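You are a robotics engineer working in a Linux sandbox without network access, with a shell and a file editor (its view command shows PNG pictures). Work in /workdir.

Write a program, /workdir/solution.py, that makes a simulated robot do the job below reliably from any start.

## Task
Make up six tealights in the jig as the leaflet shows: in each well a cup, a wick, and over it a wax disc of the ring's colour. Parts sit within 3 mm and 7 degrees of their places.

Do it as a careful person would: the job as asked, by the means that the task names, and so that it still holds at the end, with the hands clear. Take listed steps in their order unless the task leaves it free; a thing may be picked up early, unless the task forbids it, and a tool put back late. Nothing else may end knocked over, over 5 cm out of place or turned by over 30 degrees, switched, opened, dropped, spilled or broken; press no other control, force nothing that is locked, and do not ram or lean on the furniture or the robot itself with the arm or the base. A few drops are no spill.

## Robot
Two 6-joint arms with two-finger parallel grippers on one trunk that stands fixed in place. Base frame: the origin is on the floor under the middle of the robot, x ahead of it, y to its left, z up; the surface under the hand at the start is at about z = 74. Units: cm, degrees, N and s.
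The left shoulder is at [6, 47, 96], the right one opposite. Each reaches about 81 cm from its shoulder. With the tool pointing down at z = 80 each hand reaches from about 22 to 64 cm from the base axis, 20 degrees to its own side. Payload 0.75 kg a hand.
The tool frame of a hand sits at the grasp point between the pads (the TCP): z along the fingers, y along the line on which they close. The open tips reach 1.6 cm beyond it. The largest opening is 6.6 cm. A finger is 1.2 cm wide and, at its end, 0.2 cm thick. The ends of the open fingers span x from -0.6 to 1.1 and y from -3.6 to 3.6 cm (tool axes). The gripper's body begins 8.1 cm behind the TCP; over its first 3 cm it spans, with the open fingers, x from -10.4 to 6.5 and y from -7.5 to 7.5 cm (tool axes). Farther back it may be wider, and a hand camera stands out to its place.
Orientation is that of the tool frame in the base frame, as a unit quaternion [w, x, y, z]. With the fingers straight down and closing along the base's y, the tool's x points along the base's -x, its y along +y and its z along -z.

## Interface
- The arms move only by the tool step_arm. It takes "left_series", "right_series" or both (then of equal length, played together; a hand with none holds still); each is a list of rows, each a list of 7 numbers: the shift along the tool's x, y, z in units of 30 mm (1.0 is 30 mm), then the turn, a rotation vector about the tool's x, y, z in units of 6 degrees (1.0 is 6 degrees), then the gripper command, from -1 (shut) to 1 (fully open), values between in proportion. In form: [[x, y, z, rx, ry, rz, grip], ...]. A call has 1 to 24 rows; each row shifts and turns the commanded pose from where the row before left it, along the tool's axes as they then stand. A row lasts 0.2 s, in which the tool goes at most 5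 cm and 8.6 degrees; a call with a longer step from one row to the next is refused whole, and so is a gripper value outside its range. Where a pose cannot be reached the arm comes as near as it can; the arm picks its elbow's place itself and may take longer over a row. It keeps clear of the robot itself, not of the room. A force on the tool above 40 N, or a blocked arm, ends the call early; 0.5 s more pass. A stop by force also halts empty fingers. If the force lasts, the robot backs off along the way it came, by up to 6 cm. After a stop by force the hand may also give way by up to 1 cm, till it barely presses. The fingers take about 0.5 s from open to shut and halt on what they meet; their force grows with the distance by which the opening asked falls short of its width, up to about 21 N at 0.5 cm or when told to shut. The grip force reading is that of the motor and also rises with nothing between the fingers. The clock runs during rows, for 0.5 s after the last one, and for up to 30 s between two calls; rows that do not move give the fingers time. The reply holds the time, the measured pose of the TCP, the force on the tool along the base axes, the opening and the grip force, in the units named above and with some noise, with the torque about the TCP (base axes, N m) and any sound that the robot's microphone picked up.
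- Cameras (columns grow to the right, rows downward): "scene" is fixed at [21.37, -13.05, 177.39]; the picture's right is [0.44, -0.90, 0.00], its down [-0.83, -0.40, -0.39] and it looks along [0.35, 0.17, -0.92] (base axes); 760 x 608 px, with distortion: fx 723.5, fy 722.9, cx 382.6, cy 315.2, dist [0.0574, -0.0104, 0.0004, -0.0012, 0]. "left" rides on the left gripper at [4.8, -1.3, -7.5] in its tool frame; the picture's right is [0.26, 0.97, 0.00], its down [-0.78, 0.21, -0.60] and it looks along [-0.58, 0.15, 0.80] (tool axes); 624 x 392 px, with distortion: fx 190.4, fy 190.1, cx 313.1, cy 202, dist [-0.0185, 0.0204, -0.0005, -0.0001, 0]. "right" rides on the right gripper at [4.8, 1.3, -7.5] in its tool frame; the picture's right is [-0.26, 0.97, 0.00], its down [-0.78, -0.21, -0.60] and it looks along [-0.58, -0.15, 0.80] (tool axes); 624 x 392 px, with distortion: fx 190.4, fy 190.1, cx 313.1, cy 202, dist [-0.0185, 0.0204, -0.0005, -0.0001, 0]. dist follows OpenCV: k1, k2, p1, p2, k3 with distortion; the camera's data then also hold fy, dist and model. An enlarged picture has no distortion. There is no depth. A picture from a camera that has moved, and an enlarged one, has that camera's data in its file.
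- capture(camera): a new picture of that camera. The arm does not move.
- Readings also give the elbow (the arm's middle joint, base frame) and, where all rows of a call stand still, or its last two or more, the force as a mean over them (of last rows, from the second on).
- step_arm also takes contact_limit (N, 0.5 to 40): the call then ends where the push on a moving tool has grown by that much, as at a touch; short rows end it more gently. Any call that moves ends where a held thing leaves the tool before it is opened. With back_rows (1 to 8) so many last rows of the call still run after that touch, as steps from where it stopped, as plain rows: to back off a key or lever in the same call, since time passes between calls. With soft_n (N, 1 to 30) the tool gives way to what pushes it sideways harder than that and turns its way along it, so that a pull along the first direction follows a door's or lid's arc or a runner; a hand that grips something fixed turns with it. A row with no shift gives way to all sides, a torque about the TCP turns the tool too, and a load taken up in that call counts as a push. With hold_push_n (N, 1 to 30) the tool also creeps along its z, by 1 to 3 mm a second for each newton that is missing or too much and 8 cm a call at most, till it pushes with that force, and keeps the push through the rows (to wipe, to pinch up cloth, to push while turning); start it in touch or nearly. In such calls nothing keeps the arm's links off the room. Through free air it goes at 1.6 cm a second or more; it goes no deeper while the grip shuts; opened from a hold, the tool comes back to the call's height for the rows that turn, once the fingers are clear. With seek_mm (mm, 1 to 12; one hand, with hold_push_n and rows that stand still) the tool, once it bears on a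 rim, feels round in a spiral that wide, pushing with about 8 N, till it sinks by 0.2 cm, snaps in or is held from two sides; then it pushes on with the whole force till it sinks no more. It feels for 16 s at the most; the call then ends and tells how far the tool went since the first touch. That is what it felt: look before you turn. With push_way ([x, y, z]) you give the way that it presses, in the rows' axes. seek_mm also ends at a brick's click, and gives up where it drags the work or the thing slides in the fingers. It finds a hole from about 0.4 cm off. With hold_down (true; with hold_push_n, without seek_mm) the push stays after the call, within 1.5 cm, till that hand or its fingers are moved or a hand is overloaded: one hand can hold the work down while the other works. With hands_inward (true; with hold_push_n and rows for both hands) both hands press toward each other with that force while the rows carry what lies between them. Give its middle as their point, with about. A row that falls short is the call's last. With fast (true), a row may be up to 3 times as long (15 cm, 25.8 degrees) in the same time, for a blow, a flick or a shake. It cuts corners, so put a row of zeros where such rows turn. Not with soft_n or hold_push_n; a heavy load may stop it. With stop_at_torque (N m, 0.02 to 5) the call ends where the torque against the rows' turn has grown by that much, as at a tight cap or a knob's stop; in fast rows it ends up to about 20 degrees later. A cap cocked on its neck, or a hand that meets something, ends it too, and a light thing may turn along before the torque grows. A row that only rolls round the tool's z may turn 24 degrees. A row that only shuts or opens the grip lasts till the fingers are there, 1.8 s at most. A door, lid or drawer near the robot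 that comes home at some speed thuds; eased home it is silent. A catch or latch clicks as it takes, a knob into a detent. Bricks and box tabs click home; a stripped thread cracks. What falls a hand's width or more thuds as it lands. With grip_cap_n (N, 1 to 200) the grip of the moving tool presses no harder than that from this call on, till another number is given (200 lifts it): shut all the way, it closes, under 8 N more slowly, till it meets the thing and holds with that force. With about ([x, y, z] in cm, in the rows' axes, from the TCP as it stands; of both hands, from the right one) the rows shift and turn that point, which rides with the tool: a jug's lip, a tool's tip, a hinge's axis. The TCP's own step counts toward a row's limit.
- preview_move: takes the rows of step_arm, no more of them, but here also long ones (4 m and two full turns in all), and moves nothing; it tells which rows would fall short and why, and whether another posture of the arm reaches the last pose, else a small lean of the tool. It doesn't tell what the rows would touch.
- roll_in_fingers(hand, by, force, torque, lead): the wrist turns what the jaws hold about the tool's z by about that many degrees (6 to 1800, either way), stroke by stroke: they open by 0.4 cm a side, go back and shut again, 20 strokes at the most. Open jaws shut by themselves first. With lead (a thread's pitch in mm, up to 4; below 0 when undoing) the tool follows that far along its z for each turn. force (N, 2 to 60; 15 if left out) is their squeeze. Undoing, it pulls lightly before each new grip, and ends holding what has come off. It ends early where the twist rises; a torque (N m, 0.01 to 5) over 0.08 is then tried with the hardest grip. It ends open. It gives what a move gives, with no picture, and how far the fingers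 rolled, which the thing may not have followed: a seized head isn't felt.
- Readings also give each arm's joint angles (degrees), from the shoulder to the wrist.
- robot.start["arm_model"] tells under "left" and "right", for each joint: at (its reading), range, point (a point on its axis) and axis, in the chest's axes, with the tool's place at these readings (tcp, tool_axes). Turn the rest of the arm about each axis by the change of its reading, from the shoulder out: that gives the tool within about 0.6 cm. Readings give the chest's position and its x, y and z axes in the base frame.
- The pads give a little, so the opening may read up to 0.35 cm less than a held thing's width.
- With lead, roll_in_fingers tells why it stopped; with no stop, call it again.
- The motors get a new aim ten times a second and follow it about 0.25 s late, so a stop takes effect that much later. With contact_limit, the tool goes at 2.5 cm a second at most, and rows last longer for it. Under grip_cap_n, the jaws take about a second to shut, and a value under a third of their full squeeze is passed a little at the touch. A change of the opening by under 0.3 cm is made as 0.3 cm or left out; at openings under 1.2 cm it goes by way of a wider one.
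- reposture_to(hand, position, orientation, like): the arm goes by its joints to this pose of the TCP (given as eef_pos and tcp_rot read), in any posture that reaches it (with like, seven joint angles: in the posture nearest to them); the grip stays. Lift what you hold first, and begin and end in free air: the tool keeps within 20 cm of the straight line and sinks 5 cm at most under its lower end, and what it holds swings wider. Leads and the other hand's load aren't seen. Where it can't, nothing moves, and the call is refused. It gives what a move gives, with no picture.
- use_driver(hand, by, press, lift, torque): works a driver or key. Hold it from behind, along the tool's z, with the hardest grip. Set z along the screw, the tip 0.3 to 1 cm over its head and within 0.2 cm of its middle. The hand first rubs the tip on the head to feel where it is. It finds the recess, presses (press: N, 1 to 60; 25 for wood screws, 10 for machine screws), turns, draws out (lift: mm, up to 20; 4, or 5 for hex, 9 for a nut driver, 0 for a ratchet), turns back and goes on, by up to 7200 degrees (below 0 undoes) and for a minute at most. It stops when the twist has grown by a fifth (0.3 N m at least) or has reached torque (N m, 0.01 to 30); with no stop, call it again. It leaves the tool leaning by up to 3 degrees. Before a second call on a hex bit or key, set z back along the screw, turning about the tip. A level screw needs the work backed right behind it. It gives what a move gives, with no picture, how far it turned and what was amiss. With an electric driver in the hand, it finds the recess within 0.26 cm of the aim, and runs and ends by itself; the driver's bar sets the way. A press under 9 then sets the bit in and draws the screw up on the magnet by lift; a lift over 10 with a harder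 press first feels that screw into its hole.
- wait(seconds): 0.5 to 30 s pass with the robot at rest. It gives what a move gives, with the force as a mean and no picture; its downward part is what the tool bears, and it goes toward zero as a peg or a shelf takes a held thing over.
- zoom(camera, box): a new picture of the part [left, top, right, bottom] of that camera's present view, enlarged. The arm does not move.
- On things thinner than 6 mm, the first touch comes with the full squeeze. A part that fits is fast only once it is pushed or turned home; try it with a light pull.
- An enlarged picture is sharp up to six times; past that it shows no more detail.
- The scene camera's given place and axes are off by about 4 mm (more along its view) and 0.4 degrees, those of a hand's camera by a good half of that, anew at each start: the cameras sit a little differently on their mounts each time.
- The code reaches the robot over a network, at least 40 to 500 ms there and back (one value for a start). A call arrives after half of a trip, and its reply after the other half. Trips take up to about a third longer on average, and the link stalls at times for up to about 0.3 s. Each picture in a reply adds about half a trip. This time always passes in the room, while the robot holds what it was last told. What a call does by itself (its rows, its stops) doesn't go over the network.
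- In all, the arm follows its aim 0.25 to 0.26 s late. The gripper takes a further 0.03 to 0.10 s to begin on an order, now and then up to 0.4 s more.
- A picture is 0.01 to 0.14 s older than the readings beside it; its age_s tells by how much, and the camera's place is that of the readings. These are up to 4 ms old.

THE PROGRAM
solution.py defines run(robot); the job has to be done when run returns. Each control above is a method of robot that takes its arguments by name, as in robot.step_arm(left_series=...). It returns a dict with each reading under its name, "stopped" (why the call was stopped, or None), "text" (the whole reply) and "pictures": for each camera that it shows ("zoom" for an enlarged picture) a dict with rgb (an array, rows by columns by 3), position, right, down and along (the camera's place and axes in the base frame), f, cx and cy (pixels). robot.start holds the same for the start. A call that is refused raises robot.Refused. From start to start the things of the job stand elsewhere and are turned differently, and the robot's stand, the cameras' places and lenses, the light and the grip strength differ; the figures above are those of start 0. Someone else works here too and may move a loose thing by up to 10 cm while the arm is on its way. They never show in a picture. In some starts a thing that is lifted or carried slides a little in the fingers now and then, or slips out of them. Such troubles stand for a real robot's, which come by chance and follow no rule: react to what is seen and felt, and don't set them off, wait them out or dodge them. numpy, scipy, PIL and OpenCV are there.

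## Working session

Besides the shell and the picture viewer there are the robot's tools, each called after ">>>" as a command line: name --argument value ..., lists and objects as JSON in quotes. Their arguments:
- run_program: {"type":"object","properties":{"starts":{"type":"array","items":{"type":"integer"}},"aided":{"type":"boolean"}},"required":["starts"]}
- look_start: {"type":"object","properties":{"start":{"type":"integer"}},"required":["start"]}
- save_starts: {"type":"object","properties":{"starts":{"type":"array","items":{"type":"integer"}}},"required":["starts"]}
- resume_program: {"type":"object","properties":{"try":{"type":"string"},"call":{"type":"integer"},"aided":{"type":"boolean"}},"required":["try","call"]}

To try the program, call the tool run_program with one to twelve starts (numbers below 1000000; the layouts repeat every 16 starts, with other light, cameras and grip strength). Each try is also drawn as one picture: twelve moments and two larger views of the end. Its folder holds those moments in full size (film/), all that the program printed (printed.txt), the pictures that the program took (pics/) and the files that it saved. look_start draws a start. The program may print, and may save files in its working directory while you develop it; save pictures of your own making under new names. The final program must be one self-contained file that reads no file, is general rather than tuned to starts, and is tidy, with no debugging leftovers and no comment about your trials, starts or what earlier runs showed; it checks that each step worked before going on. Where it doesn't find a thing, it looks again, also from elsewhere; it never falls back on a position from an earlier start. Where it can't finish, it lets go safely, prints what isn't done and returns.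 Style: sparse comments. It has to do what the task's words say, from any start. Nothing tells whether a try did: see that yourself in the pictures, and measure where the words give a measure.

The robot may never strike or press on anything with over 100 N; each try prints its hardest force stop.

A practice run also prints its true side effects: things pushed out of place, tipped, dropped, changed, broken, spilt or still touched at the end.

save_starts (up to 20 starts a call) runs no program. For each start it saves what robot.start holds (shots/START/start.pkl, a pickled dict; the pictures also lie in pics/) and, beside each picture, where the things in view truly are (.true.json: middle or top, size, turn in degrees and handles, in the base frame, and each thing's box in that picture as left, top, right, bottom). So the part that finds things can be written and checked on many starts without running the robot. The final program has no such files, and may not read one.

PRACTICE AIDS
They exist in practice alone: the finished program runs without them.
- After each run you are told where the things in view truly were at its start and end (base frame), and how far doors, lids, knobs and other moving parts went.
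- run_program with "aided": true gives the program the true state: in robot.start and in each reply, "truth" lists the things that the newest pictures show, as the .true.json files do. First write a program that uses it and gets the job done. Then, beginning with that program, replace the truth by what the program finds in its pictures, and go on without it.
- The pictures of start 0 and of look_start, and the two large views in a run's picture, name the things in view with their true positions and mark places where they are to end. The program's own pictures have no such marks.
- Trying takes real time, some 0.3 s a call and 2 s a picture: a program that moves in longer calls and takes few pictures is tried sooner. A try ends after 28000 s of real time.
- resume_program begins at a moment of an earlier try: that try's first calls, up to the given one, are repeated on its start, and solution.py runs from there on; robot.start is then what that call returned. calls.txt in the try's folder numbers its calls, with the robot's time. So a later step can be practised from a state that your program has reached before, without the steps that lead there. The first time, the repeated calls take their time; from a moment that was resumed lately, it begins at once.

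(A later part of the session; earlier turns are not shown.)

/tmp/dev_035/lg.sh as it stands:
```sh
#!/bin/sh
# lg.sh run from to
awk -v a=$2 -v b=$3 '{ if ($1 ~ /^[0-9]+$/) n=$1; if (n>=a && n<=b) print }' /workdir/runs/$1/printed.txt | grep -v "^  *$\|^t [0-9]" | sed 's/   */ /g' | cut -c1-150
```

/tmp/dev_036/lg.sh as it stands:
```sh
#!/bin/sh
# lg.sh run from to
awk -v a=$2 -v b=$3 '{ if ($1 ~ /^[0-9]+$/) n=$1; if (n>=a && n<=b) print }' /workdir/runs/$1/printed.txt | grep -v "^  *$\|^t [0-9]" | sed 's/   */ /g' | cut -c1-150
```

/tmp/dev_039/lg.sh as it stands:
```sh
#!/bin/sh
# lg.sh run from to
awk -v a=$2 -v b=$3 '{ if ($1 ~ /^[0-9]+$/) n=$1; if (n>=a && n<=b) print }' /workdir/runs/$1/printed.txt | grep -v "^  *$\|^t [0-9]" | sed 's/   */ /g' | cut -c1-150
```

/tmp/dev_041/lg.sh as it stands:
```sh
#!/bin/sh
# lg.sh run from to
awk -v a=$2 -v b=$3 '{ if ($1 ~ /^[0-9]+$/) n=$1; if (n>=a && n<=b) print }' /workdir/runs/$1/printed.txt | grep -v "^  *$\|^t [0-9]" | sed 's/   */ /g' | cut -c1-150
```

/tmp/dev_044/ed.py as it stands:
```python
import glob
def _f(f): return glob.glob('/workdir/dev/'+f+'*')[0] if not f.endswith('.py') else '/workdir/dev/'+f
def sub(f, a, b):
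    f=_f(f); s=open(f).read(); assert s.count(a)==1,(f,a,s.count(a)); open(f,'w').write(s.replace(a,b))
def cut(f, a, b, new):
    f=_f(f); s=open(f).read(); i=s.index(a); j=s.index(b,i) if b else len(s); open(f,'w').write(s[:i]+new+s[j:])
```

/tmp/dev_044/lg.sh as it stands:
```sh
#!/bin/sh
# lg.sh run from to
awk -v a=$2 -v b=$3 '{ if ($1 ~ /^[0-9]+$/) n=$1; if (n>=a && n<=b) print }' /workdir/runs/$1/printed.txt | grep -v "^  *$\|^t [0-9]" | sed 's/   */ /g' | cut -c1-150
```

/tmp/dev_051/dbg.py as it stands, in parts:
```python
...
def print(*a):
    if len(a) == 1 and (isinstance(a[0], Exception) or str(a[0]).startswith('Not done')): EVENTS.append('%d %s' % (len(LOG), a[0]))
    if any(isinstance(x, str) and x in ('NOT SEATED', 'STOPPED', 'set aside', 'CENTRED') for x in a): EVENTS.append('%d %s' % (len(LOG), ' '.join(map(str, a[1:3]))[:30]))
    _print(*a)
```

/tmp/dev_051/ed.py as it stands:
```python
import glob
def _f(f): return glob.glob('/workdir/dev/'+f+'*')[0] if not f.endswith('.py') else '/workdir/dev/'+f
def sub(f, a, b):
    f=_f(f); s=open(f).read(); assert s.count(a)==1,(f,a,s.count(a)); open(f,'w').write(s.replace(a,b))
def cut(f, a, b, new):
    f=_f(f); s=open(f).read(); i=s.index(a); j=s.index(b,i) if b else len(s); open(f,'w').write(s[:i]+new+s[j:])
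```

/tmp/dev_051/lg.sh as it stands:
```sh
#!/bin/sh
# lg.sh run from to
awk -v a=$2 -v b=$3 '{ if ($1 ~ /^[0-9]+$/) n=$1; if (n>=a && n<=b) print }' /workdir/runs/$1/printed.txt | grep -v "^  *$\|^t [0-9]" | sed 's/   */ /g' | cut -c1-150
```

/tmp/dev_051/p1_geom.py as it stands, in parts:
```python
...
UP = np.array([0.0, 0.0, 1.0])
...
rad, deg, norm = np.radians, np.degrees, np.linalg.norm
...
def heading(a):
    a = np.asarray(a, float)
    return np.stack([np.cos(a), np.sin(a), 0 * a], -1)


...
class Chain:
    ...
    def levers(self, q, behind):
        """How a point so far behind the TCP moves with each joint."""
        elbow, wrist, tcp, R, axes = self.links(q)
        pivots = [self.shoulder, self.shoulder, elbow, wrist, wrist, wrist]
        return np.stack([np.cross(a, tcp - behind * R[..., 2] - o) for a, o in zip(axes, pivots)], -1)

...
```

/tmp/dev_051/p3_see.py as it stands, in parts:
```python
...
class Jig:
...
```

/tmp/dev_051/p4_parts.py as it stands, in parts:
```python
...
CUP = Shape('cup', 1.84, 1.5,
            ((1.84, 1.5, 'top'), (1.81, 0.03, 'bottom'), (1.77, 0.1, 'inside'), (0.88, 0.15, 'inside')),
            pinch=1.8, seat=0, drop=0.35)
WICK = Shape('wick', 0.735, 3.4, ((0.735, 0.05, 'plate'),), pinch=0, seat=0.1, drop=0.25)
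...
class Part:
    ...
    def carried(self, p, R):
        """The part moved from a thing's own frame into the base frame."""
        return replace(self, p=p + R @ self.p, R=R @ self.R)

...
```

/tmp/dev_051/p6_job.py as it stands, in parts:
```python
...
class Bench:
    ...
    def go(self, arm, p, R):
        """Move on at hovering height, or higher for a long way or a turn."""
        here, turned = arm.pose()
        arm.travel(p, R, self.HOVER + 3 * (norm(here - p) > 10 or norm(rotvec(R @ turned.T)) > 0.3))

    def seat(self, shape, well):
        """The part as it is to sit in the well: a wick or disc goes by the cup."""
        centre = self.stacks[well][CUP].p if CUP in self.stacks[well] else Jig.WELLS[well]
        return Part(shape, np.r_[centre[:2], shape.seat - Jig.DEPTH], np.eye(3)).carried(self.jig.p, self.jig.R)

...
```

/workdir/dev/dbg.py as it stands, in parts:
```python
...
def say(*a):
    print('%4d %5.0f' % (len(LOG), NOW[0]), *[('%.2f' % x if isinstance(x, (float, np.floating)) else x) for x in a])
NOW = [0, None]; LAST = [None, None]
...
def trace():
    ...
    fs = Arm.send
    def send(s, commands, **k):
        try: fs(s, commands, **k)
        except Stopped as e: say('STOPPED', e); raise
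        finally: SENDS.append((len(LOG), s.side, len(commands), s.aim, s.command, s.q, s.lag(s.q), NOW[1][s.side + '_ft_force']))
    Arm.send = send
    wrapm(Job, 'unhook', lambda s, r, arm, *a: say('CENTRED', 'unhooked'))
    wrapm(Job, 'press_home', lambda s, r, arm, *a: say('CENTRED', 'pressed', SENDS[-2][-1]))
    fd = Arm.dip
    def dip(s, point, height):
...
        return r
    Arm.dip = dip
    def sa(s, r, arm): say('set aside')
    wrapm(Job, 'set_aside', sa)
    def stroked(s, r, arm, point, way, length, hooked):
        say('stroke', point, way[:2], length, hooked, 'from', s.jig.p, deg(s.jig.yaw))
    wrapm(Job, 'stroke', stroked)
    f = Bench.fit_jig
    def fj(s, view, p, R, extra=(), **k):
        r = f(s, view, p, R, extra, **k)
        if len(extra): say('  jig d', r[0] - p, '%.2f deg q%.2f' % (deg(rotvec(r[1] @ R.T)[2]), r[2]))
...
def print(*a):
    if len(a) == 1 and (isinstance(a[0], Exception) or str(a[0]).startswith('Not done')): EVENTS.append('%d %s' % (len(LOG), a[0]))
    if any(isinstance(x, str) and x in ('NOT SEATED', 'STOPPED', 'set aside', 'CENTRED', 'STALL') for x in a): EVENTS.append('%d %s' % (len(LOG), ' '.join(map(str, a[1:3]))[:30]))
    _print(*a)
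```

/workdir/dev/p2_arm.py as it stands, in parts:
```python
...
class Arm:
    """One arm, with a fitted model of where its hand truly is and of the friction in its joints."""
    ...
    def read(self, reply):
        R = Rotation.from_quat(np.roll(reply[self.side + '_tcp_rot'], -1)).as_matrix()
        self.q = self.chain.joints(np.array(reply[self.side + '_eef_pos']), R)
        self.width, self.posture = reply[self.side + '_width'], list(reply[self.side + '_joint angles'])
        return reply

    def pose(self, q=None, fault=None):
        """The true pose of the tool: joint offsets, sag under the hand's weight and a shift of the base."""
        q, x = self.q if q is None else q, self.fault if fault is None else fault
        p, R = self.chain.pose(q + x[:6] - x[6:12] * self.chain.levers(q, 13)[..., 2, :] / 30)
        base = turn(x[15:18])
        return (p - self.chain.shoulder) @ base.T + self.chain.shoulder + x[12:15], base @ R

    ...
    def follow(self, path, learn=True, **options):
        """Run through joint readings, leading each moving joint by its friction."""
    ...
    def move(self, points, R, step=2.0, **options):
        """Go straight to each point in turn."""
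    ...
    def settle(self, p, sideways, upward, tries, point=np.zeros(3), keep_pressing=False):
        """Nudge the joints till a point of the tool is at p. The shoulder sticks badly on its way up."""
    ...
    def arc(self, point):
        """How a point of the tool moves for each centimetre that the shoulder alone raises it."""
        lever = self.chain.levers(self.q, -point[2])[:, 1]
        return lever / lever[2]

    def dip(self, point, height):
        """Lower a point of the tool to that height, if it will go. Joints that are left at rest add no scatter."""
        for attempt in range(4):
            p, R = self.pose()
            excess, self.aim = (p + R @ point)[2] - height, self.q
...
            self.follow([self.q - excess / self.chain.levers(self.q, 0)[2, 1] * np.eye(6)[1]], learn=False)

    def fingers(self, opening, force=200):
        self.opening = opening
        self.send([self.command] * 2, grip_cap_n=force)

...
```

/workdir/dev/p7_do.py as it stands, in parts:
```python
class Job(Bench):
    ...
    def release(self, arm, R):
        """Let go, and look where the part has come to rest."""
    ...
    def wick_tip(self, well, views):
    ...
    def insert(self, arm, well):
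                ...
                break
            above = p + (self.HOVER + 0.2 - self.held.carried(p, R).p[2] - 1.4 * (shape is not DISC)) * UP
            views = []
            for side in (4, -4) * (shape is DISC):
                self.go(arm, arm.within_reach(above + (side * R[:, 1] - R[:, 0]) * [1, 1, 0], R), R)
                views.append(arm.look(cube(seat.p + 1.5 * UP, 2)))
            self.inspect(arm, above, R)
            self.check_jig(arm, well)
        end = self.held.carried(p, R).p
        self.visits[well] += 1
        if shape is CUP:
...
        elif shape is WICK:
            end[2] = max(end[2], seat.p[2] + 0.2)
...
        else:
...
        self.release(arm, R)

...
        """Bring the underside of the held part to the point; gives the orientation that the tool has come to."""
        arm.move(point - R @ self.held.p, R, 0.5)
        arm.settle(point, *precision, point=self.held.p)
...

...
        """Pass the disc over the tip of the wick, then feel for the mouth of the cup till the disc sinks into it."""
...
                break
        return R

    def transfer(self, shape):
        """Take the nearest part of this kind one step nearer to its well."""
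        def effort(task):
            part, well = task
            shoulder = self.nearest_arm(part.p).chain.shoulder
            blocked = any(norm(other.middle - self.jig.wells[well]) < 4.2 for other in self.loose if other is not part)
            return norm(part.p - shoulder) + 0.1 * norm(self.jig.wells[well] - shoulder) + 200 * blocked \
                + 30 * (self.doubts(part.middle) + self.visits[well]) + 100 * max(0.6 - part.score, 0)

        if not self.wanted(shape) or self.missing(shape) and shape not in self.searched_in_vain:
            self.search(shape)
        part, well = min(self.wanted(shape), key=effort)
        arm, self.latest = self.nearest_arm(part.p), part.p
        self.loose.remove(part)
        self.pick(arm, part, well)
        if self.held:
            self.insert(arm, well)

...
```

>>> resume_program --try "044_start50" --call 562

```text
start 50: the program ran to its end; ended at 2961 s after 1076 calls; force stops 0; side effects: none; picture: runs/055_start50/film.png
truly, at the start (base frame, cm): tealight jig middle [53.5, -2.0, 75.1], turned -90.0 degrees; tealight cup middle [64.8, 26.1, 75.6], turned 158.0 degrees; wick middle [54.6, 11.7, 75.7], turned 0.0 degrees; cream wax disc middle [47.9, -18.2, 75.5], turned 171.0 degrees; tealight cup middle [50.0, 34.1, 75.6], turned -154.0 degrees; wick middle [45.7, 12.1, 75.7], turned 140.0 degrees; red wax disc middle [41.2, -16.4, 75.1], turned 50.0 degrees; tealight cup middle [67.2, 15.7, 75.6], turned -44.0 degrees; wick middle [54.0, 27.6, 76.6], turned 61.0 degrees; green wax disc middle [61.7, -37.6, 75.5], turned 35.0 degrees; tealight cup middle [59.0, 33.1, 75.6], turned 140.0 degrees; wick middle [50.0, -23.6, 76.6], turned 48.0 degrees; red wax disc middle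 [68.6, -27.5, 75.2], turned -42.0 degrees; tealight cup middle [48.6, 22.7, 75.6], turned -170.0 degrees; wick middle [58.7, -22.3, 76.6], turned 95.0 degrees; green wax disc middle [61.4, -30.8, 75.5], turned 83.0 degrees
truly, at the end (base frame, cm): tealight jig middle [33.7, 0.1, 75.1], turned -97.0 degrees; tealight cup middle [29.7, -6.1, 76.3], turned 83.0 degrees; wick middle [37.0, -0.2, 77.4], turned -31.0 degrees; cream wax disc middle [36.1, -6.8, 76.3], turned -177.0 degrees; tealight cup middle [31.2, 7.0, 76.3], turned 152.0 degrees; wick middle [37.8, 6.7, 77.4], turned 101.0 degrees; red wax disc middle [30.3, 0.6, 76.3], turned 19.0 degrees; tealight cup middle [36.2, -6.8, 76.3], turned -83.0 degrees; wick middle [31.2, 6.9, 77.4], turned 31.0 degrees; green wax disc middle [29.7, -6.2, 76.3], turned 77.0 degrees; tealight cup middle [30.4, 0.6, 76.3], turned 82.0 degrees; wick middle [36.2, -6.8, 77.4], turned 79.0 degrees; red wax disc middle [37.8, 6.4, 76.9], turned 41.0 degrees; tealight cup middle [37.8, 6.4, 76.3], turned 152.0 degrees; wick middle [30.3, 0.6, 77.4], turned 134.0 degrees; green wax disc middle [37.1, -0.2, 76.3], turned 104.0 degrees
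                                                                                                                                                                                                                                                                                                                                                                                                                                                                                                                                                                                                                                                                                                                                                                                                                                                                                                                                                                                                                                                                                                                                                                                                                                                                                                                                                                                                                                                                                                                                                                                                                                                                                                                                                                                                                                                                                                                                                 
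t 2960 placed 17 events: 102 NS 0; 103 CENTRED unhooked; 137 NS 2; 138 CENTRED unhooked; 140 NS 2; 141 CENTRED unhooked; 153 SA; 168 NS 4; 169 CENTRED unhooked; 171 NS 4; 182 SA; 197 NS 5; 198 CENTRED unhooked; 203 NS 4; 204 CENTRED unhooked; 206 NS 4; 207 CENTRED unhooked; 209 NS 4; 210 CENTRED unhooked; 212 NS 4; 213 CENTRED unhooked; 215 NS 4; 217 no room to grip the disc; 222 NS 4; 223 CENTRED unhooked; 225 NS 4; 226 CENTRED unhooked; 228 NS 4; 229 CENTRED unhooked; 231 NS 4; 232 CENTRED unhooked; 234 NS 4; 236 no room to grip the disc; 241 NS 4; 242 CENTRED unhooked; 244 NS 4; 245 CENTRED unhooked; 247 NS 4; 248
```

```bash
cd /workdir && for r in 054_start63 055_start50; do sh dev/lg.sh $r 0 400 | grep -v "cal \|jig d\|grasp\|settle\|held\|<wick" | head -90; done
```

```text
 21 1013 survey [33.99 1.38 76.2 ] 17.91 [6, 0, 6] [6, 6, 6]
 43 1013 survey [33.99 1.38 76.2 ] 17.91 [0, 0, 6] [0, 0, 6]
 70 1253 ident <rdisc [ 47.86 -25.28 74.94] t0@150 s0.92> hover 0.04
 74 1269 OFFSET [-0.15 0.23 0. ]
 81 1304 dipped [26.48 2.8 76.96] to 76.71 [1.0, 4.0, 5.4]
 81 1304 DIP [-0.6 1.1 0. ] depth 0.37
 83 1312 NOT SEATED 1 <disc [26.59 2.58 76.32] t19@-55 s0.70> off [ 0.01 -0.09 0.51]
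 84 1332 CENTRED unhooked
 86 1338 NOT SEATED 1 <disc [26.49 2.69 76.4 ] t19@-50 s0.69> off [-0.08 0.02 0.6 ]
 87 1360 CENTRED unhooked
 89 1366 NOT SEATED 1 <disc [26.56 2.72 76.33] t18@-53 s0.71> off [-0.02 0.06 0.53]
 90 1386 CENTRED unhooked
 92 1391 NOT SEATED 1 <disc [26.56 2.66 76.26] t15@-43 s0.71> off [-0.01 0.04 0.47]
 93 1402 CENTRED pressed [-1.4, -6.7, 23.9]
 95 1408 NOT SEATED 1 <disc [26.53 2.65 76.33] t16@-50 s0.72> off [-0.05 0.01 0.53]
 96 1408 ident <rdisc [26.51 2.66 76.37] t18@-46 s0.69> hover 0.30
 99 1421 NOT SEATED 1 <disc [26.59 2.63 76.26] t15@-49 s0.72> off [-0. 0. 0.47]
 100 1436 CENTRED pressed [-3.6, 6.4, 29.7]
 102 1444 NOT SEATED 1 <disc [26.63 2.61 76.21] t14@-46 s0.74> off [ 0.04 -0.01 0.42]
 103 1456 CENTRED pressed [-4.2, 7.8, 21.2]
 105 1464 NOT SEATED 1 <disc [26.68 2.46 76.19] t14@-44 s0.72> off [ 0.09 -0.15 0.4 ]
 106 1478 CENTRED pressed [-5.2, 12.0, 27.1]
 108 1486 NOT SEATED 1 <disc [26.65 2.46 76.25] t14@-43 s0.73> off [ 0.06 -0.15 0.45]
 109 1499 CENTRED pressed [-1.4, 2.6, 19.2]
 111 1506 NOT SEATED 1 <disc [26.6 2.65 76.3 ] t15@-48 s0.72> off [0.02 0.02 0.5 ]
 112 1506 ident <rdisc [26.6 2.66 76.31] t16@-49 s0.72> hover 0.30
no room to grip the disc
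 115 1514 survey [33.99 1.38 76.2 ] 17.91 [0, 0, 6] [0, 0, 6]
 118 1522 ident <cdisc [ 47.97 -18.26 74.94] t0@-133 s0.91> hover 0.03
 122 1542 OFFSET [ 0.18 -0.2 0. ]
 129 1568 dipped [28.72 -3.97 76.69] to 76.62 [-0.6, -0.9, 2.3]
 129 1568 DIP [-1.3 1.6 0. ] depth 0.51
 131 1576 SEATED 0 <disc [28.77 -3.75 75.61] t0@47 s0.85> off [ 0.05 0.03 -0.1 ]
 134 1582 ident <rdisc [45.91 -7.07 74.85] t33@89 s0.81> hover -0.08
 137 1589 ident <rdisc [45.89 -7.11 74.88] t32@89 s0.87> hover -0.00
 141 1611 OFFSET [-0.03 0.27 0. ]
 148 1640 dipped [34.92 -1.7 76.56] to 76.65 [-5.4, -9.7, 2.8]
 148 1640 DIP [ 0.8 -0.3 0. ] depth 0.72
 150 1648 SEATED 2 <disc [34.92 -1.76 75.63] t0@98 s0.74> off [-0.07 0.02 -0.13]
 153 1654 ident <gdisc [58.37 -8.03 74.96] t0@174 s0.84> hover 0.06
 157 1675 OFFSET [ 0.26 -0.07 0. ]
 164 1702 dipped [33.19 4.4 77.01] to 76.66 [-4.4, -7.7, 6.2]
 164 1702 DIP [-0.2 -0.2 0. ] depth 0.28
 166 1710 NOT SEATED 3 <disc [33.13 4.38 76.29] t22@142 s0.69> off [-0.02 -0.02 0.49]
 167 1735 CENTRED unhooked
 169 1740 NOT SEATED 3 <disc [33.13 4.38 76.36] t19@145 s0.71> off [-0. -0.04 0.57]
 170 1760 CENTRED unhooked
 172 1765 NOT SEATED 3 <disc [33.17 4.34 76.33] t20@145 s0.68> off [ 0.03 -0.08 0.54]
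 173 1788 CENTRED unhooked
 175 1792 NOT SEATED 3 <disc [33.2 4.31 76.36] t20@144 s0.69> off [ 0.07 -0.11 0.56]
 176 1812 CENTRED unhooked
 178 1817 NOT SEATED 3 <disc [33.12 4.39 76.36] t20@148 s0.71> off [-0.03 -0.04 0.57]
 179 1817 ident <gdisc [33.11 4.38 76.36] t20@147 s0.71> hover 0.23
 182 1831 NOT SEATED 3 <disc [33.05 4.51 76.41] t15@156 s0.77> off [-0.07 0.05 0.63]
 183 1852 CENTRED unhooked
 185 1858 NOT SEATED 3 <disc [33.12 4.49 76.42] t16@149 s0.76> off [0. 0.04 0.64]
 186 1879 CENTRED unhooked
 188 1886 NOT SEATED 3 <disc [33.07 4.46 76.46] t14@139 s0.74> off [-0.01 0.02 0.68]
 189 1907 CENTRED unhooked
 191 1914 NOT SEATED 3 <disc [33.04 4.52 76.42] t12@130 s0.72> off [-0.02 0.08 0.65]
 192 1929 CENTRED pressed [-5.3, 8.7, 19.5]
 194 1938 NOT SEATED 3 <disc [33.15 4.52 76.46] t16@144 s0.75> off [0.04 0.09 0.68]
 195 1938 ident <gdisc [33.19 4.51 76.41] t17@147 s0.74> hover 0.37
no room to grip the disc
 198 1947 survey [33.99 1.38 76.2 ] 17.91 [0, 0, 4] [0, 0, 4]
 201 1957 ident <cdisc [ 68.11 -21.08 74.98] t34@-1 s0.67> hover 0.04
 205 1975 OFFSET [-0.26 -0.08 0. ]
 207 1997 ident <cdisc [ 32.53 -15.45 73.91] t0@59 s0.75> hover -0.09
 208 1997 set aside
 210 2010 ident <cdisc [ 32.57 -15.42 73.93] t0@-38 s0.90> hover -0.07
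 214 2030 OFFSET [-0.02 -0.27 0. ]
 221 2056 dipped [39.22 6.19 77.05] to 76.77 [-3.0, -6.0, 4.9]
 221 2056 DIP [-0.2 -0.1 0. ] depth 0.30
 223 2064 SEATED 5 <disc [39.13 6.54 75.6 ] t0@24 s0.46> off [-0.12 0.01 -0.17]
 226 2071 ident <gdisc [66.95 -9.58 74.97] t0@-153 s0.80> hover 0.07
 230 2091 OFFSET [-0.17 -0.21 0. ]
 237 2126 dipped [41.09 0.04 77.05] to 76.81 [-5.4, -4.2, 4.1]
 237 2126 DIP [-0.1 0.1 0. ] depth 0.27
 239 2134 NOT SEATED 4 <disc [41.1 0.24 76.31] t21@20 s0.59> off [0.01 0.09 0.48]
 240 2160 CENTRED unhooked
 242 2166 NOT SEATED 4 <disc [41.08 0.14 76.38] t19@28 s0.54> off [-0.03 0. 0.56]
 243 2193 CENTRED unhooked
 245 2200 NOT SEATED 4 <disc [41.22 0.41 76.68] t10@9 s0.54> off [0.03 0.2 0.88]
 246 2227 CENTRED unhooked
 248 2234 NOT SEATED 4 <disc [41.23 0.11 76.63] t10@48 s0.60> off [ 0.01 -0.03 0.83]
 249 2260 CENTRED unhooked
 251 2267 NOT SEATED 4 <disc [41.11 0.03 76.36] t21@55 s0.58> off [-0.05 -0.02 0.53]
 252 2267 ident <gdisc [41.14 -0.08 76.42] t22@54 s0.60> hover 0.23
 255 2276 NOT SEATED 4 <disc [41.14 0.09 76.28] t19@57 s0.62> off [-0.04 0.03 0.47]
 256 2288 CENTRED pressed [-7.8, -9.3, 21.9]
 21 1057 survey [33.99 -0.14 76.2 ] 83.22 [6, 0, 6] [6, 6, 6]
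 43 1057 survey [33.99 -0.14 76.2 ] 83.23 [0, 0, 6] [0, 0, 6]
 70 1294 ident <rdisc [ 41.63 -16.82 74.53] t20@150 s0.89> hover -0.05
 73 1301 ident <rdisc [ 41.62 -16.78 74.5 ] t20@153 s0.88> hover -0.07
 77 1319 OFFSET [-0.25 0.09 0. ]
 84 1346 dipped [30.55 0.47 76.87] to 76.66 [-1.6, -6.7, 3.9]
 84 1346 DIP [1.2 1.5 0. ] depth 0.40
 86 1354 SEATED 3 <disc [30.59 0.36 75.65] t0@95 s0.78> off [-0.12 0.09 -0.11]
 89 1361 ident <cdisc [ 48.13 -18.61 74.89] t0@128 s0.89> hover -0.01
 93 1381 OFFSET [-0.26 -0.08 0. ]
 100 1408 dipped [36.2 -7.2 76.99] to 76.74 [0.8, 0.5, 5.0]
 100 1408 DIP [-0.5 -0.2 0. ] depth 0.29
 102 1416 NOT SEATED 0 <disc [36.32 -7.18 76.48] t25@23 s0.68> off [0.03 0.01 0.66]
 103 1437 CENTRED unhooked
 105 1443 SEATED 0 <disc [36.44 -7.08 75.66] t0@16 s0.81> off [-0.08 0. -0.11]
 108 1452 ident <gdisc [ 61.95 -38.08 74.91] t0@86 s0.87> hover 0.01
 112 1470 OFFSET [-0.18 0.2 0. ]
 119 1514 dipped [29.8 -5.95 77.05] to 76.67 [-3.9, -7.6, 7.6]
 119 1514 DIP [0.4 1.5 0. ] depth 0.29
 121 1522 SEATED 1 <disc [29.96 -6.41 75.65] t0@127 s0.74> off [ 0.01 -0.14 -0.12]
 124 1531 ident <gdisc [ 61.64 -31.27 74.93] t0@-175 s0.91> hover 0.03
 128 1548 OFFSET [0.09 0.25 0. ]
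 135 1574 dipped [37.26 -0.26 77.02] to 76.67 [-3.2, -5.8, 6.4]
 135 1574 DIP [-0.7 -0.1 0. ] depth 0.29
 137 1581 NOT SEATED 2 <disc [37.27 -0.41 76.37] t21@-92 s0.61> off [ 0. -0.12 0.56]
 138 1603 CENTRED unhooked
 140 1609 NOT SEATED 2 <disc [37.37 -0.45 76.33] t19@-129 s0.65> off [-0.01 -0.09 0.53]
 141 1630 CENTRED unhooked
 143 1637 SEATED 2 <disc [37.36 -0.46 75.67] t0@125 s0.70> off [ 0.11 0.05 -0.1 ]
 146 1645 ident <rdisc [ 68.58 -28.01 74.71] t26@-1 s0.77> hover -0.03
 150 1661 OFFSET [-0.24 0.13 0. ]
 152 1686 ident <rdisc [ 33.08 -19.02 74.02] t0@123 s0.90> hover 0.02
 153 1686 set aside
 155 1699 ident <rdisc [ 33.09 -18.96 74. ] t0@176 s0.91> hover 0.00
 159 1716 OFFSET [ 0.11 -0.25 0. ]
 166 1754 dipped [38.3 5.86 77.01] to 76.74 [-2.7, -4.8, 5.2]
 166 1754 DIP [1.1 1.1 0. ] depth 0.24
 168 1762 NOT SEATED 4 <disc [38.33 6.05 76.37] t20@-152 s0.53> off [ 0.08 -0.07 0.56]
 169 1788 CENTRED unhooked
 171 1794 NOT SEATED 4 <disc [38.09 6.07 75.81] t0@53 s0.44> off [0.02 0.05 0.04]
 172 1794 ident <rdisc [37.92 5.84 75.35] t0@-17 s0.50> hover -0.20
 175 1802 ident <cdisc [ 67.53 -19.14 74.87] t0@155 s0.84> hover -0.03
 179 1820 OFFSET [0.27 0.01 0. ]
 181 1843 ident <cdisc [ 33.44 -19.41 74.02] t0@133 s0.82> hover 0.02
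 182 1843 set aside
 184 1855 ident <cdisc [ 33.49 -19.39 73.95] t0@-143 s0.90> hover -0.05
 188 1873 OFFSET [-0.22 -0.16 0. ]
 195 1908 dipped [31.24 6.76 76.86] to 76.66 [-7.5, -14.6, 3.1]
 195 1908 DIP [0.2 1.9 0. ] depth 0.41
 197 1916 NOT SEATED 5 <disc [31.35 6.72 76.44] t22@26 s0.66> off [ 0.07 -0. 0.63]
 198 1941 CENTRED unhooked
 200 1947 SEATED 5 <disc [31.49 6.67 75.67] t0@56 s0.77> off [ 0.01 -0.15 -0.09]
 203 1962 NOT SEATED 4 <disc [38.08 5.78 76.53] t22@88 s0.56> off [ 0.06 -0.04 0.72]
 204 1990 CENTRED unhooked
 206 1996 NOT SEATED 4 <disc [37.98 5.97 76.41] t21@71 s0.65> off [0.01 0.12 0.61]
 207 2023 CENTRED unhooked
 209 2028 NOT SEATED 4 <disc [38.07 6.02 76.32] t18@71 s0.67> off [0.1 0.14 0.53]
 210 2048 CENTRED unhooked
 212 2054 NOT SEATED 4 <disc [37.97 5.98 76.42] t21@70 s0.64> off [0.02 0.13 0.62]
 213 2074 CENTRED unhooked
 215 2080 NOT SEATED 4 <disc [38.07 6.03 76.3 ] t17@71 s0.66> off [0.09 0.15 0.51]
 216 2080 ident <rdisc [38.12 6.04 76.24] t15@76 s0.65> hover 0.25
no room to grip the disc
 219 2089 survey [33.99 -0.14 76.2 ] 83.23 [0, 0, 1] [0, 0, 1]
 222 2096 NOT SEATED 4 <disc [38.08 6.02 76.32] t17@75 s0.65> off [0.08 0.16 0.55]
 223 2117 CENTRED unhooked
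 225 2122 NOT SEATED 4 <disc [38.02 6.03 76.39] t18@71 s0.64> off [0.03 0.18 0.61]
 226 2145 CENTRED unhooked
 228 2150 NOT SEATED 4 <disc [37.97 5.98 76.41] t21@68 s0.66> off [-0. 0.15 0.63]
 229 2172 CENTRED unhooked
 231 2178 NOT SEATED 4 <disc [38.07 6.01 76.38] t18@73 s0.66> off [0.07 0.16 0.6 ]
 232 2201 CENTRED unhooked
 234 2206 NOT SEATED 4 <disc [37.97 5.99 76.38] t20@65 s0.65> off [0.01 0.15 0.59]
 235 2206 ident <rdisc [38.16 5.91 76.28] t22@80 s0.66> hover 0.10
no room to grip the disc
 238 2215 survey [33.99 -0.14 76.2 ] 83.23 [0, 0, 1] [0, 0, 1]
 241 2222 NOT SEATED 4 <disc [38. 5.97 76.36] t20@70 s0.66> off [0.02 0.13 0.58]
 242 2243 CENTRED unhooked
 244 2249 NOT SEATED 4 <disc [37.92 5.96 76.52] t22@72 s0.65> off [-0.05 0.14 0.73]
 245 2270 CENTRED unhooked
 247 2275 NOT SEATED 4 <disc [37.96 5.99 76.41] t21@69 s0.63> off [-0.01 0.16 0.62]
 248 2297 CENTRED unhooked
 250 2303 NOT SEATED 4 <disc [37.98 5.97 76.38] t21@69 s0.65> off [0.01 0.14 0.59]
 251 2327 CENTRED unhooked
 253 2332 NOT SEATED 4 <disc [37.97 5.99 76.38] t20@67 s0.65> off [0. 0.15 0.59]
 254 2332 ident <rdisc [38. 5.95 76.42] t21@72 s0.67> hover 0.25
no room to grip the disc
 257 2341 survey [33.99 -0.14 76.2 ] 83.23 [0, 0, 1] [0, 0, 1]
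 260 2348 NOT SEATED 4 <disc [37.92 5.98 76.54] t22@72 s0.64> off [-0.06 0.16 0.75]
 261 2369 CENTRED unhooked
```

```bash
cd /workdir; cat > /tmp/x.py <<'EOF'
exec(open('/workdir/dev/ed.py').read())
cut('p2_arm',"""    def dip(self, point, height):""","""    def fingers""","""    def dip(self, point, height):
        \"\"\"Lower a point of the tool to that height, if it will go. Joints that are left at rest add no scatter.\"\"\"
        for attempt in range(4):
            p, R = self.pose()
            excess, self.aim = (p + R @ point)[2] - height, self.q
            if excess < 0.15 or attempt == 3:
                return excess < 0.15
            self.follow([self.q - excess / self.chain.levers(self.q, 0)[2, 1] * np.eye(6)[1]], learn=False)

""")
cut('p7_do',"""        end = self.held.carried(p, R).p
""","""    def transfer""","""        end = self.held.carried(p, R).p
        self.visits[well] += 1
        if shape is CUP:
            R = self.steer(arm, seat.p + (Jig.DEPTH + 0.25) * UP, R, 0.06, 0.15, 10)
            R = self.steer(arm, end + 0.03 * UP, R, 0.12, 0.1, 3)
        elif shape is WICK:
            R = self.steer(arm, seat.p + 1.8 * UP, R, 0.3, 0.5, 3)
            R = self.steer(arm, np.maximum(end, [-np.inf, -np.inf, seat.p[2] + 0.2]), R, 0.05, 0.08, 12)
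        else:
            R = self.thread(arm, self.wick_tip(well, views), seat.p + (CUP.height - shape.seat) * UP, R)
        self.release(arm, R)

    def steer(self, arm, point, R, *precision):
        \"\"\"Bring the underside of the held part to the point; gives the orientation that the tool has come to.\"\"\"
        arm.move(point - R @ self.held.p, R, 0.5)
        arm.settle(point, *precision, point=self.held.p)
        return arm.pose()[1]

    def thread(self, arm, tip, mouth, R):
        \"\"\"Pass the disc over the tip of the wick, then feel for the mouth of the cup till the disc sinks into it.\"\"\"
        R = self.steer(arm, tip + 0.25 * UP, R, 0.05, 0.12, 16)
        R = self.steer(arm, tip - 0.6 * UP, R, 0.3, 0.5, 3)
        for aside in (0, *0.18 * heading(rad([0, 120, 240, 60, 180, 300])), 0):
            R = self.steer(arm, mouth + aside + 0.2 * arm.arc(self.held.p), R, 0.05, 0.12, 16)
            if arm.dip(self.held.p, mouth[2] - 0.4):
                break
        return R

""")
sub('p7_do',"""            R = self.steer(arm, seat.p + 1.8 * UP, R, 0.3, 0.5, 3)
            R = self.steer(arm, np.maximum(end, [-np.inf, -np.inf, seat.p[2] + 0.2]), R, 0.05, 0.08, 12)
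""","""            end[2] = max(end[2], seat.p[2] + 0.2)
            R = self.steer(arm, seat.p + 1.8 * UP, R, 0.3, 0.5, 3)
            R = self.steer(arm, end, R, 0.05, 0.08, 12)
""")
s=open('/workdir/dev/dbg.py').read()
a=s.index("    def dipped(s"); b=s.index("    def sa(s")
s=s[:a]+"""    fd = Arm.dip
    def dip(s, point, height):
        p, R = s.pose(); a = p + R @ point; arc = s.arc(point); n = len(SENDS); r = fd(s, point, height); p, R = s.pose(); b = p + R @ point
        say('DIP' if r else 'STALL', len(SENDS) - n, (10 * (b - a - arc * (b - a)[2])).round(1), 'depth %.2f' % (height + 0.4 - b[2]), NOW[1][s.side + '_ft_force'])
        return r
    Arm.dip = dip
"""+s[b:]
s=s.replace("'set aside', 'CENTRED')","'set aside', 'CENTRED', 'STALL')")
open('/workdir/dev/dbg.py','w').write(s)
EOF
python3 /tmp/x.py; ./build.sh e24; tail -12 dev/e24.py
```

```text
        say('OFFSET',OFF[0])
        try: ins(s,arm,well)
        finally: OFF[0]=0*UP
    def low(p): return job.held is not None and np.ndim(p)==1 and p[2]<77.6
    Job.insert=insert
    Arm.move=lambda s,p,R,*a,**k: mv(s,p+OFF[0] if job.held is not None and np.ndim(p)==1 and low(p+R@job.held.p) else p,R,*a,**k)
    Arm.settle=lambda s,p,*a,**k: st(s,p+OFF[0] if low(p) else p,*a,**k)
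    job.persist(job.advance, lambda: not job.lacking(DISC), 8)
    job.use(None)
    keep('end',v=job.scene.look(job.jig.bounds(1)))
    summary(job)
  finally: dump()
```

>>> resume_program --try "044_start63" --call 543

```text
start 63: the program ran to its end; ended at 1841 s after 489 calls; force stops 0; side effects: none; picture: runs/056_start63/film.png
truly, at the start (base frame, cm): tealight jig middle [48.3, 9.3, 75.1], turned 10.0 degrees; tealight cup middle [48.8, 39.9, 75.6], turned 113.0 degrees; wick middle [52.5, 47.3, 74.4], turned 3.0 degrees; cream wax disc middle [68.5, -21.0, 75.4], turned 99.0 degrees; tealight cup middle [67.3, 34.8, 75.6], turned -168.0 degrees; wick middle [59.0, 39.6, 76.6], turned 51.0 degrees; red wax disc middle [46.0, -6.8, 75.4], turned 39.0 degrees; tealight cup middle [67.4, 22.0, 75.3], turned -89.0 degrees; wick middle [49.8, 26.1, 76.6], turned -125.0 degrees; green wax disc middle [58.4, -8.0, 75.5], turned 11.0 degrees; tealight cup middle [54.5, 41.0, 75.6], turned 90.0 degrees; wick middle [66.5, -15.0, 76.6], turned 55.0 degrees; red wax disc middle [47.9, -25.2, 75.5], turned -91.0 degrees; tealight cup middle [67.3, 28.3, 75.6], turned -62.0 degrees; wick middle [52.1, -20.9, 76.6], turned 72.0 degrees; green wax disc middle [67.1, -9.5, 75.5], turned 109.0 degrees
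truly, at the end (base frame, cm): tealight jig middle [34.1, 1.4, 75.1], turned 18.0 degrees; tealight cup middle [26.8, 2.5, 76.3], turned 58.0 degrees; wick middle [26.8, 2.5, 77.4], turned 133.0 degrees; cream wax disc middle [39.4, 6.6, 76.3], turned -171.0 degrees; tealight cup middle [28.8, -3.8, 76.3], turned 118.0 degrees; wick middle [39.3, 6.7, 77.4], turned 10.0 degrees; red wax disc middle [35.1, -1.7, 76.3], turned 50.0 degrees; tealight cup middle [41.3, 0.3, 76.3], turned -94.0 degrees; wick middle [33.0, 4.5, 77.4], turned -159.0 degrees; green wax disc middle [33.0, 4.5, 76.3], turned 38.0 degrees; tealight cup middle [39.3, 6.6, 76.3], turned 41.0 degrees; wick middle [41.3, 0.3, 77.4], turned 84.0 degrees; red wax disc middle [26.8, 2.5, 76.3], turned -93.0 degrees; tealight cup middle [35.1, -1.7, 76.3], turned -84.0 degrees; wick middle [28.9, -3.9, 77.4], turned 102.0 degrees; green wax disc middle [41.3, 0.3, 76.3], turned -162.0 degrees
[-0.8  1.2  0. ] depth -0.01 [-5.4, -5.5, 5.8]
 179  1811     settle [-0.2  0.3  0.6] (0.05, 0.12, 16) [-7.2, -4.5, -0.4]
 179  1815 STALL 3 [-0.4  0.9  0. ] depth 0.24 [-2.9, -1.6, 2.6]
 179  1820     settle [ 0.4 -0.   0.8] (0.05, 0.12, 16) [-3.7, -2.7, 3.7]
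 179  1824 DIP 3 [1.  0.9 0. ] depth 0.25 [1.0, 1.0, 2.2]
 181  1832 SEATED 4 <disc [41.36  0.18 75.83] t0@-86 s0.62> off [ 0.1  -0.09  0.07]
                                                                                                                                                                                                                                                                                                                                                                                                                                                                                                                                                                                                                                                                                                                                                                                                                                                                                                                                                                                                                                                                                                                                                                                                                                                                                                                                                                                                                                                                                                                                                                                                                                                                                                                                                                                                                                                                                                                                                                            
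t 1841 placed 18 events: 81 STALL 3; 97 STALL 3; 97 STALL 3; 118 NS 2; 119 CENTRED unhooked; 135 STALL 3; 135 STALL 3; 147 SA; 160 STALL 3; 162 NS 5; 163 CENTRED pressed; 179 STALL 3; 179 STALL 3
```

>>> resume_program --try "044_start50" --call 562

```text
start 50: the program ran to its end; ended at 3575 s after 1413 calls; force stops 0; side effects: none; picture: runs/057_start50/film.png
truly, at the start (base frame, cm): tealight jig middle [53.5, -2.0, 75.1], turned -90.0 degrees; tealight cup middle [64.8, 26.1, 75.6], turned 158.0 degrees; wick middle [54.6, 11.7, 75.7], turned 0.0 degrees; cream wax disc middle [47.9, -18.2, 75.5], turned 171.0 degrees; tealight cup middle [50.0, 34.1, 75.6], turned -154.0 degrees; wick middle [45.7, 12.1, 75.7], turned 140.0 degrees; red wax disc middle [41.2, -16.4, 75.1], turned 50.0 degrees; tealight cup middle [67.2, 15.7, 75.6], turned -44.0 degrees; wick middle [54.0, 27.6, 76.6], turned 61.0 degrees; green wax disc middle [61.7, -37.6, 75.5], turned 35.0 degrees; tealight cup middle [59.0, 33.1, 75.6], turned 140.0 degrees; wick middle [50.0, -23.6, 76.6], turned 48.0 degrees; red wax disc middle [68.6, -27.5, 75.2], turned -42.0 degrees; tealight cup middle [48.6, 22.7, 75.6], turned -170.0 degrees; wick middle [58.7, -22.3, 76.6], turned 95.0 degrees; green wax disc middle [61.4, -30.8, 75.5], turned 83.0 degrees
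truly, at the end (base frame, cm): tealight jig middle [33.7, 0.1, 75.1], turned -97.0 degrees; tealight cup middle [29.7, -6.0, 76.3], turned 86.0 degrees; wick middle [36.9, -0.2, 77.3], turned -25.0 degrees; cream wax disc middle [36.2, -6.8, 76.3], turned -170.0 degrees; tealight cup middle [31.2, 7.1, 76.3], turned 151.0 degrees; wick middle [37.7, 6.4, 77.4], turned 127.0 degrees; red wax disc middle [37.7, 6.3, 76.3], turned 8.0 degrees; tealight cup middle [36.2, -6.8, 76.3], turned -84.0 degrees; wick middle [31.2, 7.1, 77.4], turned 25.0 degrees; green wax disc middle [29.7, -6.1, 76.3], turned 86.0 degrees; tealight cup middle [30.5, 0.6, 76.3], turned 81.0 degrees; wick middle [36.1, -6.8, 77.4], turned 79.0 degrees; red wax disc middle [68.6, -27.5, 75.2], turned -42.0 degrees; tealight cup middle [37.7, 6.3, 76.3], turned 165.0 degrees; wick middle [30.5, 0.6, 77.4], turned 133.0 degrees; green wax disc middle [36.9, -0.3, 76.4], turned 132.0 degrees
 -0.17 76.2 ] 83.23 [0, 0, 1] [0, 0, 1]
a disc is not in sight
 584  3349 survey [33.98 -0.17 76.2 ] 83.23 [0, 0, 1] [0, 0, 1]
a disc is not in sight
                                                                                                                                                                                                                                                                                                                                                                                                                                                                                                                                                                                                                                                                                                                                                                                                                                                                                                                                                                                                                                                                                                                                                                                                                                                                                                                      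                                                                                                                                                                                                                                                                                                                                                                                                                                                                                                                                                                                                                                                      
t 3574 placed 17 events: 84 STALL 3; 100 STALL 3; 100 STALL 3; 100 STALL 3; 100 STALL 3; 106 no room to grip the disc; 140 NS 2; 141 CENTRED unhooked; 157 STALL 3; 159 NS 5; 160 CENTRED pressed; 162 NS 5; 163 CENTRED pressed; 217 a disc is not in sight; 277 a disc is not in sight; 338 a disc is not in sight; 399 a disc is not in sight; 460 a disc is not in sight; 521 a disc is not in sight; 582 a disc is not in sight; 643 a disc is not in sight
```

```bash
cd /workdir && for r in 056_start63 057_start50; do sh dev/lg.sh $r 0 400 | grep -v "cal \|jig d\|grasp\|settle\|held\|<wick\|ident" | head -70; done
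```

```text
 21 1013 survey [33.99 1.38 76.2 ] 17.91 [6, 0, 6] [6, 6, 6]
 43 1013 survey [33.99 1.38 76.2 ] 17.91 [0, 0, 6] [0, 0, 6]
 74 1283 OFFSET [-0.15 0.23 0. ]
 81 1310 STALL 3 [-0.2 1.5 0. ] depth 0.07 [1.6, 1.9, 6.8]
 81 1319 DIP 1 [-0. 0.5 0. ] depth 0.35 [-1.2, -3.4, 0.9]
 83 1326 SEATED 1 <disc [26.72 2.55 75.66] t0@17 s0.79> off [ 0.05 0.03 -0.1 ]
 90 1350 OFFSET [ 0.18 -0.2 0. ]
 97 1373 STALL 3 [ 0.3 -0.9 0. ] depth 0.06 [-4.2, -9.4, 6.0]
 97 1382 STALL 3 [ 1. -0.2 0. ] depth 0.07 [-5.5, -8.8, 6.3]
 97 1395 DIP 1 [0.5 0.5 0. ] depth 0.29 [1.7, 0.8, 2.3]
 99 1402 SEATED 0 <disc [28.77 -3.78 75.65] t0@2 s0.84> off [ 0.03 0. -0.09]
 109 1434 OFFSET [-0.03 0.27 0. ]
 116 1462 DIP 2 [ 0.3 -0.7 0. ] depth 0.25 [-1.0, -1.8, 3.6]
 118 1470 NOT SEATED 2 <disc [35.15 -1.55 76.37] t19@-115 s0.74> off [0.1 0.02 0.59]
 119 1495 CENTRED unhooked
 121 1503 SEATED 2 <disc [35.01 -1.83 75.88] t0@-167 s0.65> off [ 0.04 -0.09 0.13]
 128 1528 OFFSET [ 0.26 -0.07 0. ]
 135 1551 STALL 3 [0.6 1.1 0. ] depth 0.05 [-5.5, -9.7, 4.9]
 135 1570 STALL 3 [1.2 1.5 0. ] depth 0.07 [-2.9, -5.4, 6.5]
 135 1583 DIP 2 [0.6 1.2 0. ] depth 0.32 [-0.4, -1.7, 2.7]
 137 1590 SEATED 3 <disc [32.8 4.5 75.71] t0@-136 s0.69> off [-0.15 -0.01 -0.05]
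 144 1615 OFFSET [-0.26 -0.08 0. ]
 147 1638 set aside
 153 1668 OFFSET [-0.02 -0.27 0. ]
 160 1699 STALL 3 [1. 0.1 0. ] depth 0.05 [-8.7, -16.0, 3.4]
 160 1708 DIP 3 [-0.3 0.8 0. ] depth 0.25 [-6.2, -9.6, 3.3]
 162 1715 NOT SEATED 5 <disc [39.22 6.45 76.27] t12@92 s0.71> off [-0.01 0.01 0.52]
 163 1728 CENTRED pressed [-4.9, -8.4, 12.5]
 165 1736 SEATED 5 <disc [39.26 6.64 75.69] t0@39 s0.73> off [ 0.04 0.07 -0.05]
 172 1763 OFFSET [-0.17 -0.21 0. ]
 179 1806 STALL 3 [-0.8 1.2 0. ] depth -0.01 [-5.4, -5.5, 5.8]
 179 1815 STALL 3 [-0.4 0.9 0. ] depth 0.24 [-2.9, -1.6, 2.6]
 179 1824 DIP 3 [1. 0.9 0. ] depth 0.25 [1.0, 1.0, 2.2]
 181 1832 SEATED 4 <disc [41.36 0.18 75.83] t0@-86 s0.62> off [ 0.1 -0.09 0.07]
 21 1057 survey [33.98 -0.18 76.2 ] 83.23 [6, 0, 6] [6, 6, 6]
 43 1057 survey [33.98 -0.17 76.2 ] 83.23 [0, 0, 6] [0, 0, 6]
 77 1330 OFFSET [-0.25 0.09 0. ]
 84 1357 STALL 3 [0.3 1.9 0. ] depth 0.07 [0.7, 2.2, 6.4]
 84 1363 DIP 1 [ 0.4 -0.3 0. ] depth 0.31 [-1.7, -4.8, 3.5]
 86 1371 SEATED 4 <disc [38.04 6.04 75.63] t0@86 s0.73> off [ 0.01 0.04 -0.11]
 93 1395 OFFSET [-0.26 -0.08 0. ]
 100 1419 STALL 3 [0.5 0.2 0. ] depth 0.07 [-6.4, -8.6, 4.6]
 100 1432 STALL 3 [ 0.1 -0.8 0. ] depth 0.24 [-3.0, -3.5, 3.7]
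 100 1440 STALL 3 [0.9 0.7 0. ] depth 0.11 [-2.0, -4.0, 8.0]
 100 1446 STALL 3 [-0.6 -0.5 0. ] depth 0.15 [-1.3, -1.0, 7.5]
 100 1449 DIP 1 [ 0.5 -0.1 0. ] depth 0.33 [-2.6, -3.7, 2.2]
 102 1456 SEATED 0 <disc [36.53 -7.12 75.66] t0@47 s0.81> off [ 0.04 -0.01 -0.08]
no room to grip the disc
 108 1478 survey [33.98 -0.17 76.2 ] 83.23 [0, 0, 4] [0, 0, 4]
 115 1505 OFFSET [-0.18 0.2 0. ]
 122 1531 DIP 1 [ 0. -0.2 0. ] depth 0.32 [-1.8, -3.3, 2.9]
 124 1538 SEATED 1 <disc [30.02 -6.35 75.63] t0@-170 s0.72> off [ 0.09 -0.02 -0.12]
 131 1564 OFFSET [0.09 0.25 0. ]
 138 1591 DIP 1 [-0.4 -0.8 0. ] depth 0.64 [-8.2, -12.5, 1.5]
 140 1599 NOT SEATED 2 <disc [37.14 -0.74 76.5 ] t16@54 s0.63> off [-0.02 -0.04 0.73]
 141 1620 CENTRED unhooked
 143 1627 SEATED 2 <disc [37.2 -0.59 75.7 ] t0@103 s0.77> off [-0.07 -0.02 -0.05]
 150 1650 OFFSET [-0.24 0.13 0. ]
 157 1676 STALL 3 [1. 0. 0.] depth 0.23 [-1.1, -0.7, 4.1]
 157 1686 DIP 1 [ 0. -0.1 0. ] depth 0.29 [-4.3, -10.9, 4.6]
 159 1694 NOT SEATED 5 <disc [31.35 6.7 76.33] t13@14 s0.74> off [-0. -0.04 0.56]
 160 1706 CENTRED pressed [-1.4, -5.3, 15.5]
 162 1712 NOT SEATED 5 <disc [31.34 6.78 76.33] t12@7 s0.73> off [-0.02 0.04 0.57]
 163 1724 CENTRED pressed [1.0, 1.4, 11.6]
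 165 1730 SEATED 5 <disc [31.51 6.85 75.7 ] t0@78 s0.62> off [ 0.03 0.09 -0.06]
a disc is not in sight
 219 2038 survey [33.98 -0.17 76.2 ] 83.23 [0, 0, 1] [0, 0, 1]
a disc is not in sight
 279 2251 survey [33.98 -0.17 76.2 ] 83.23 [0, 0, 1] [0, 0, 1]
a disc is not in sight
 340 2468 survey [33.98 -0.17 76.2 ] 83.22 [0, 0, 1] [0, 0, 1]
a disc is not in sight
```

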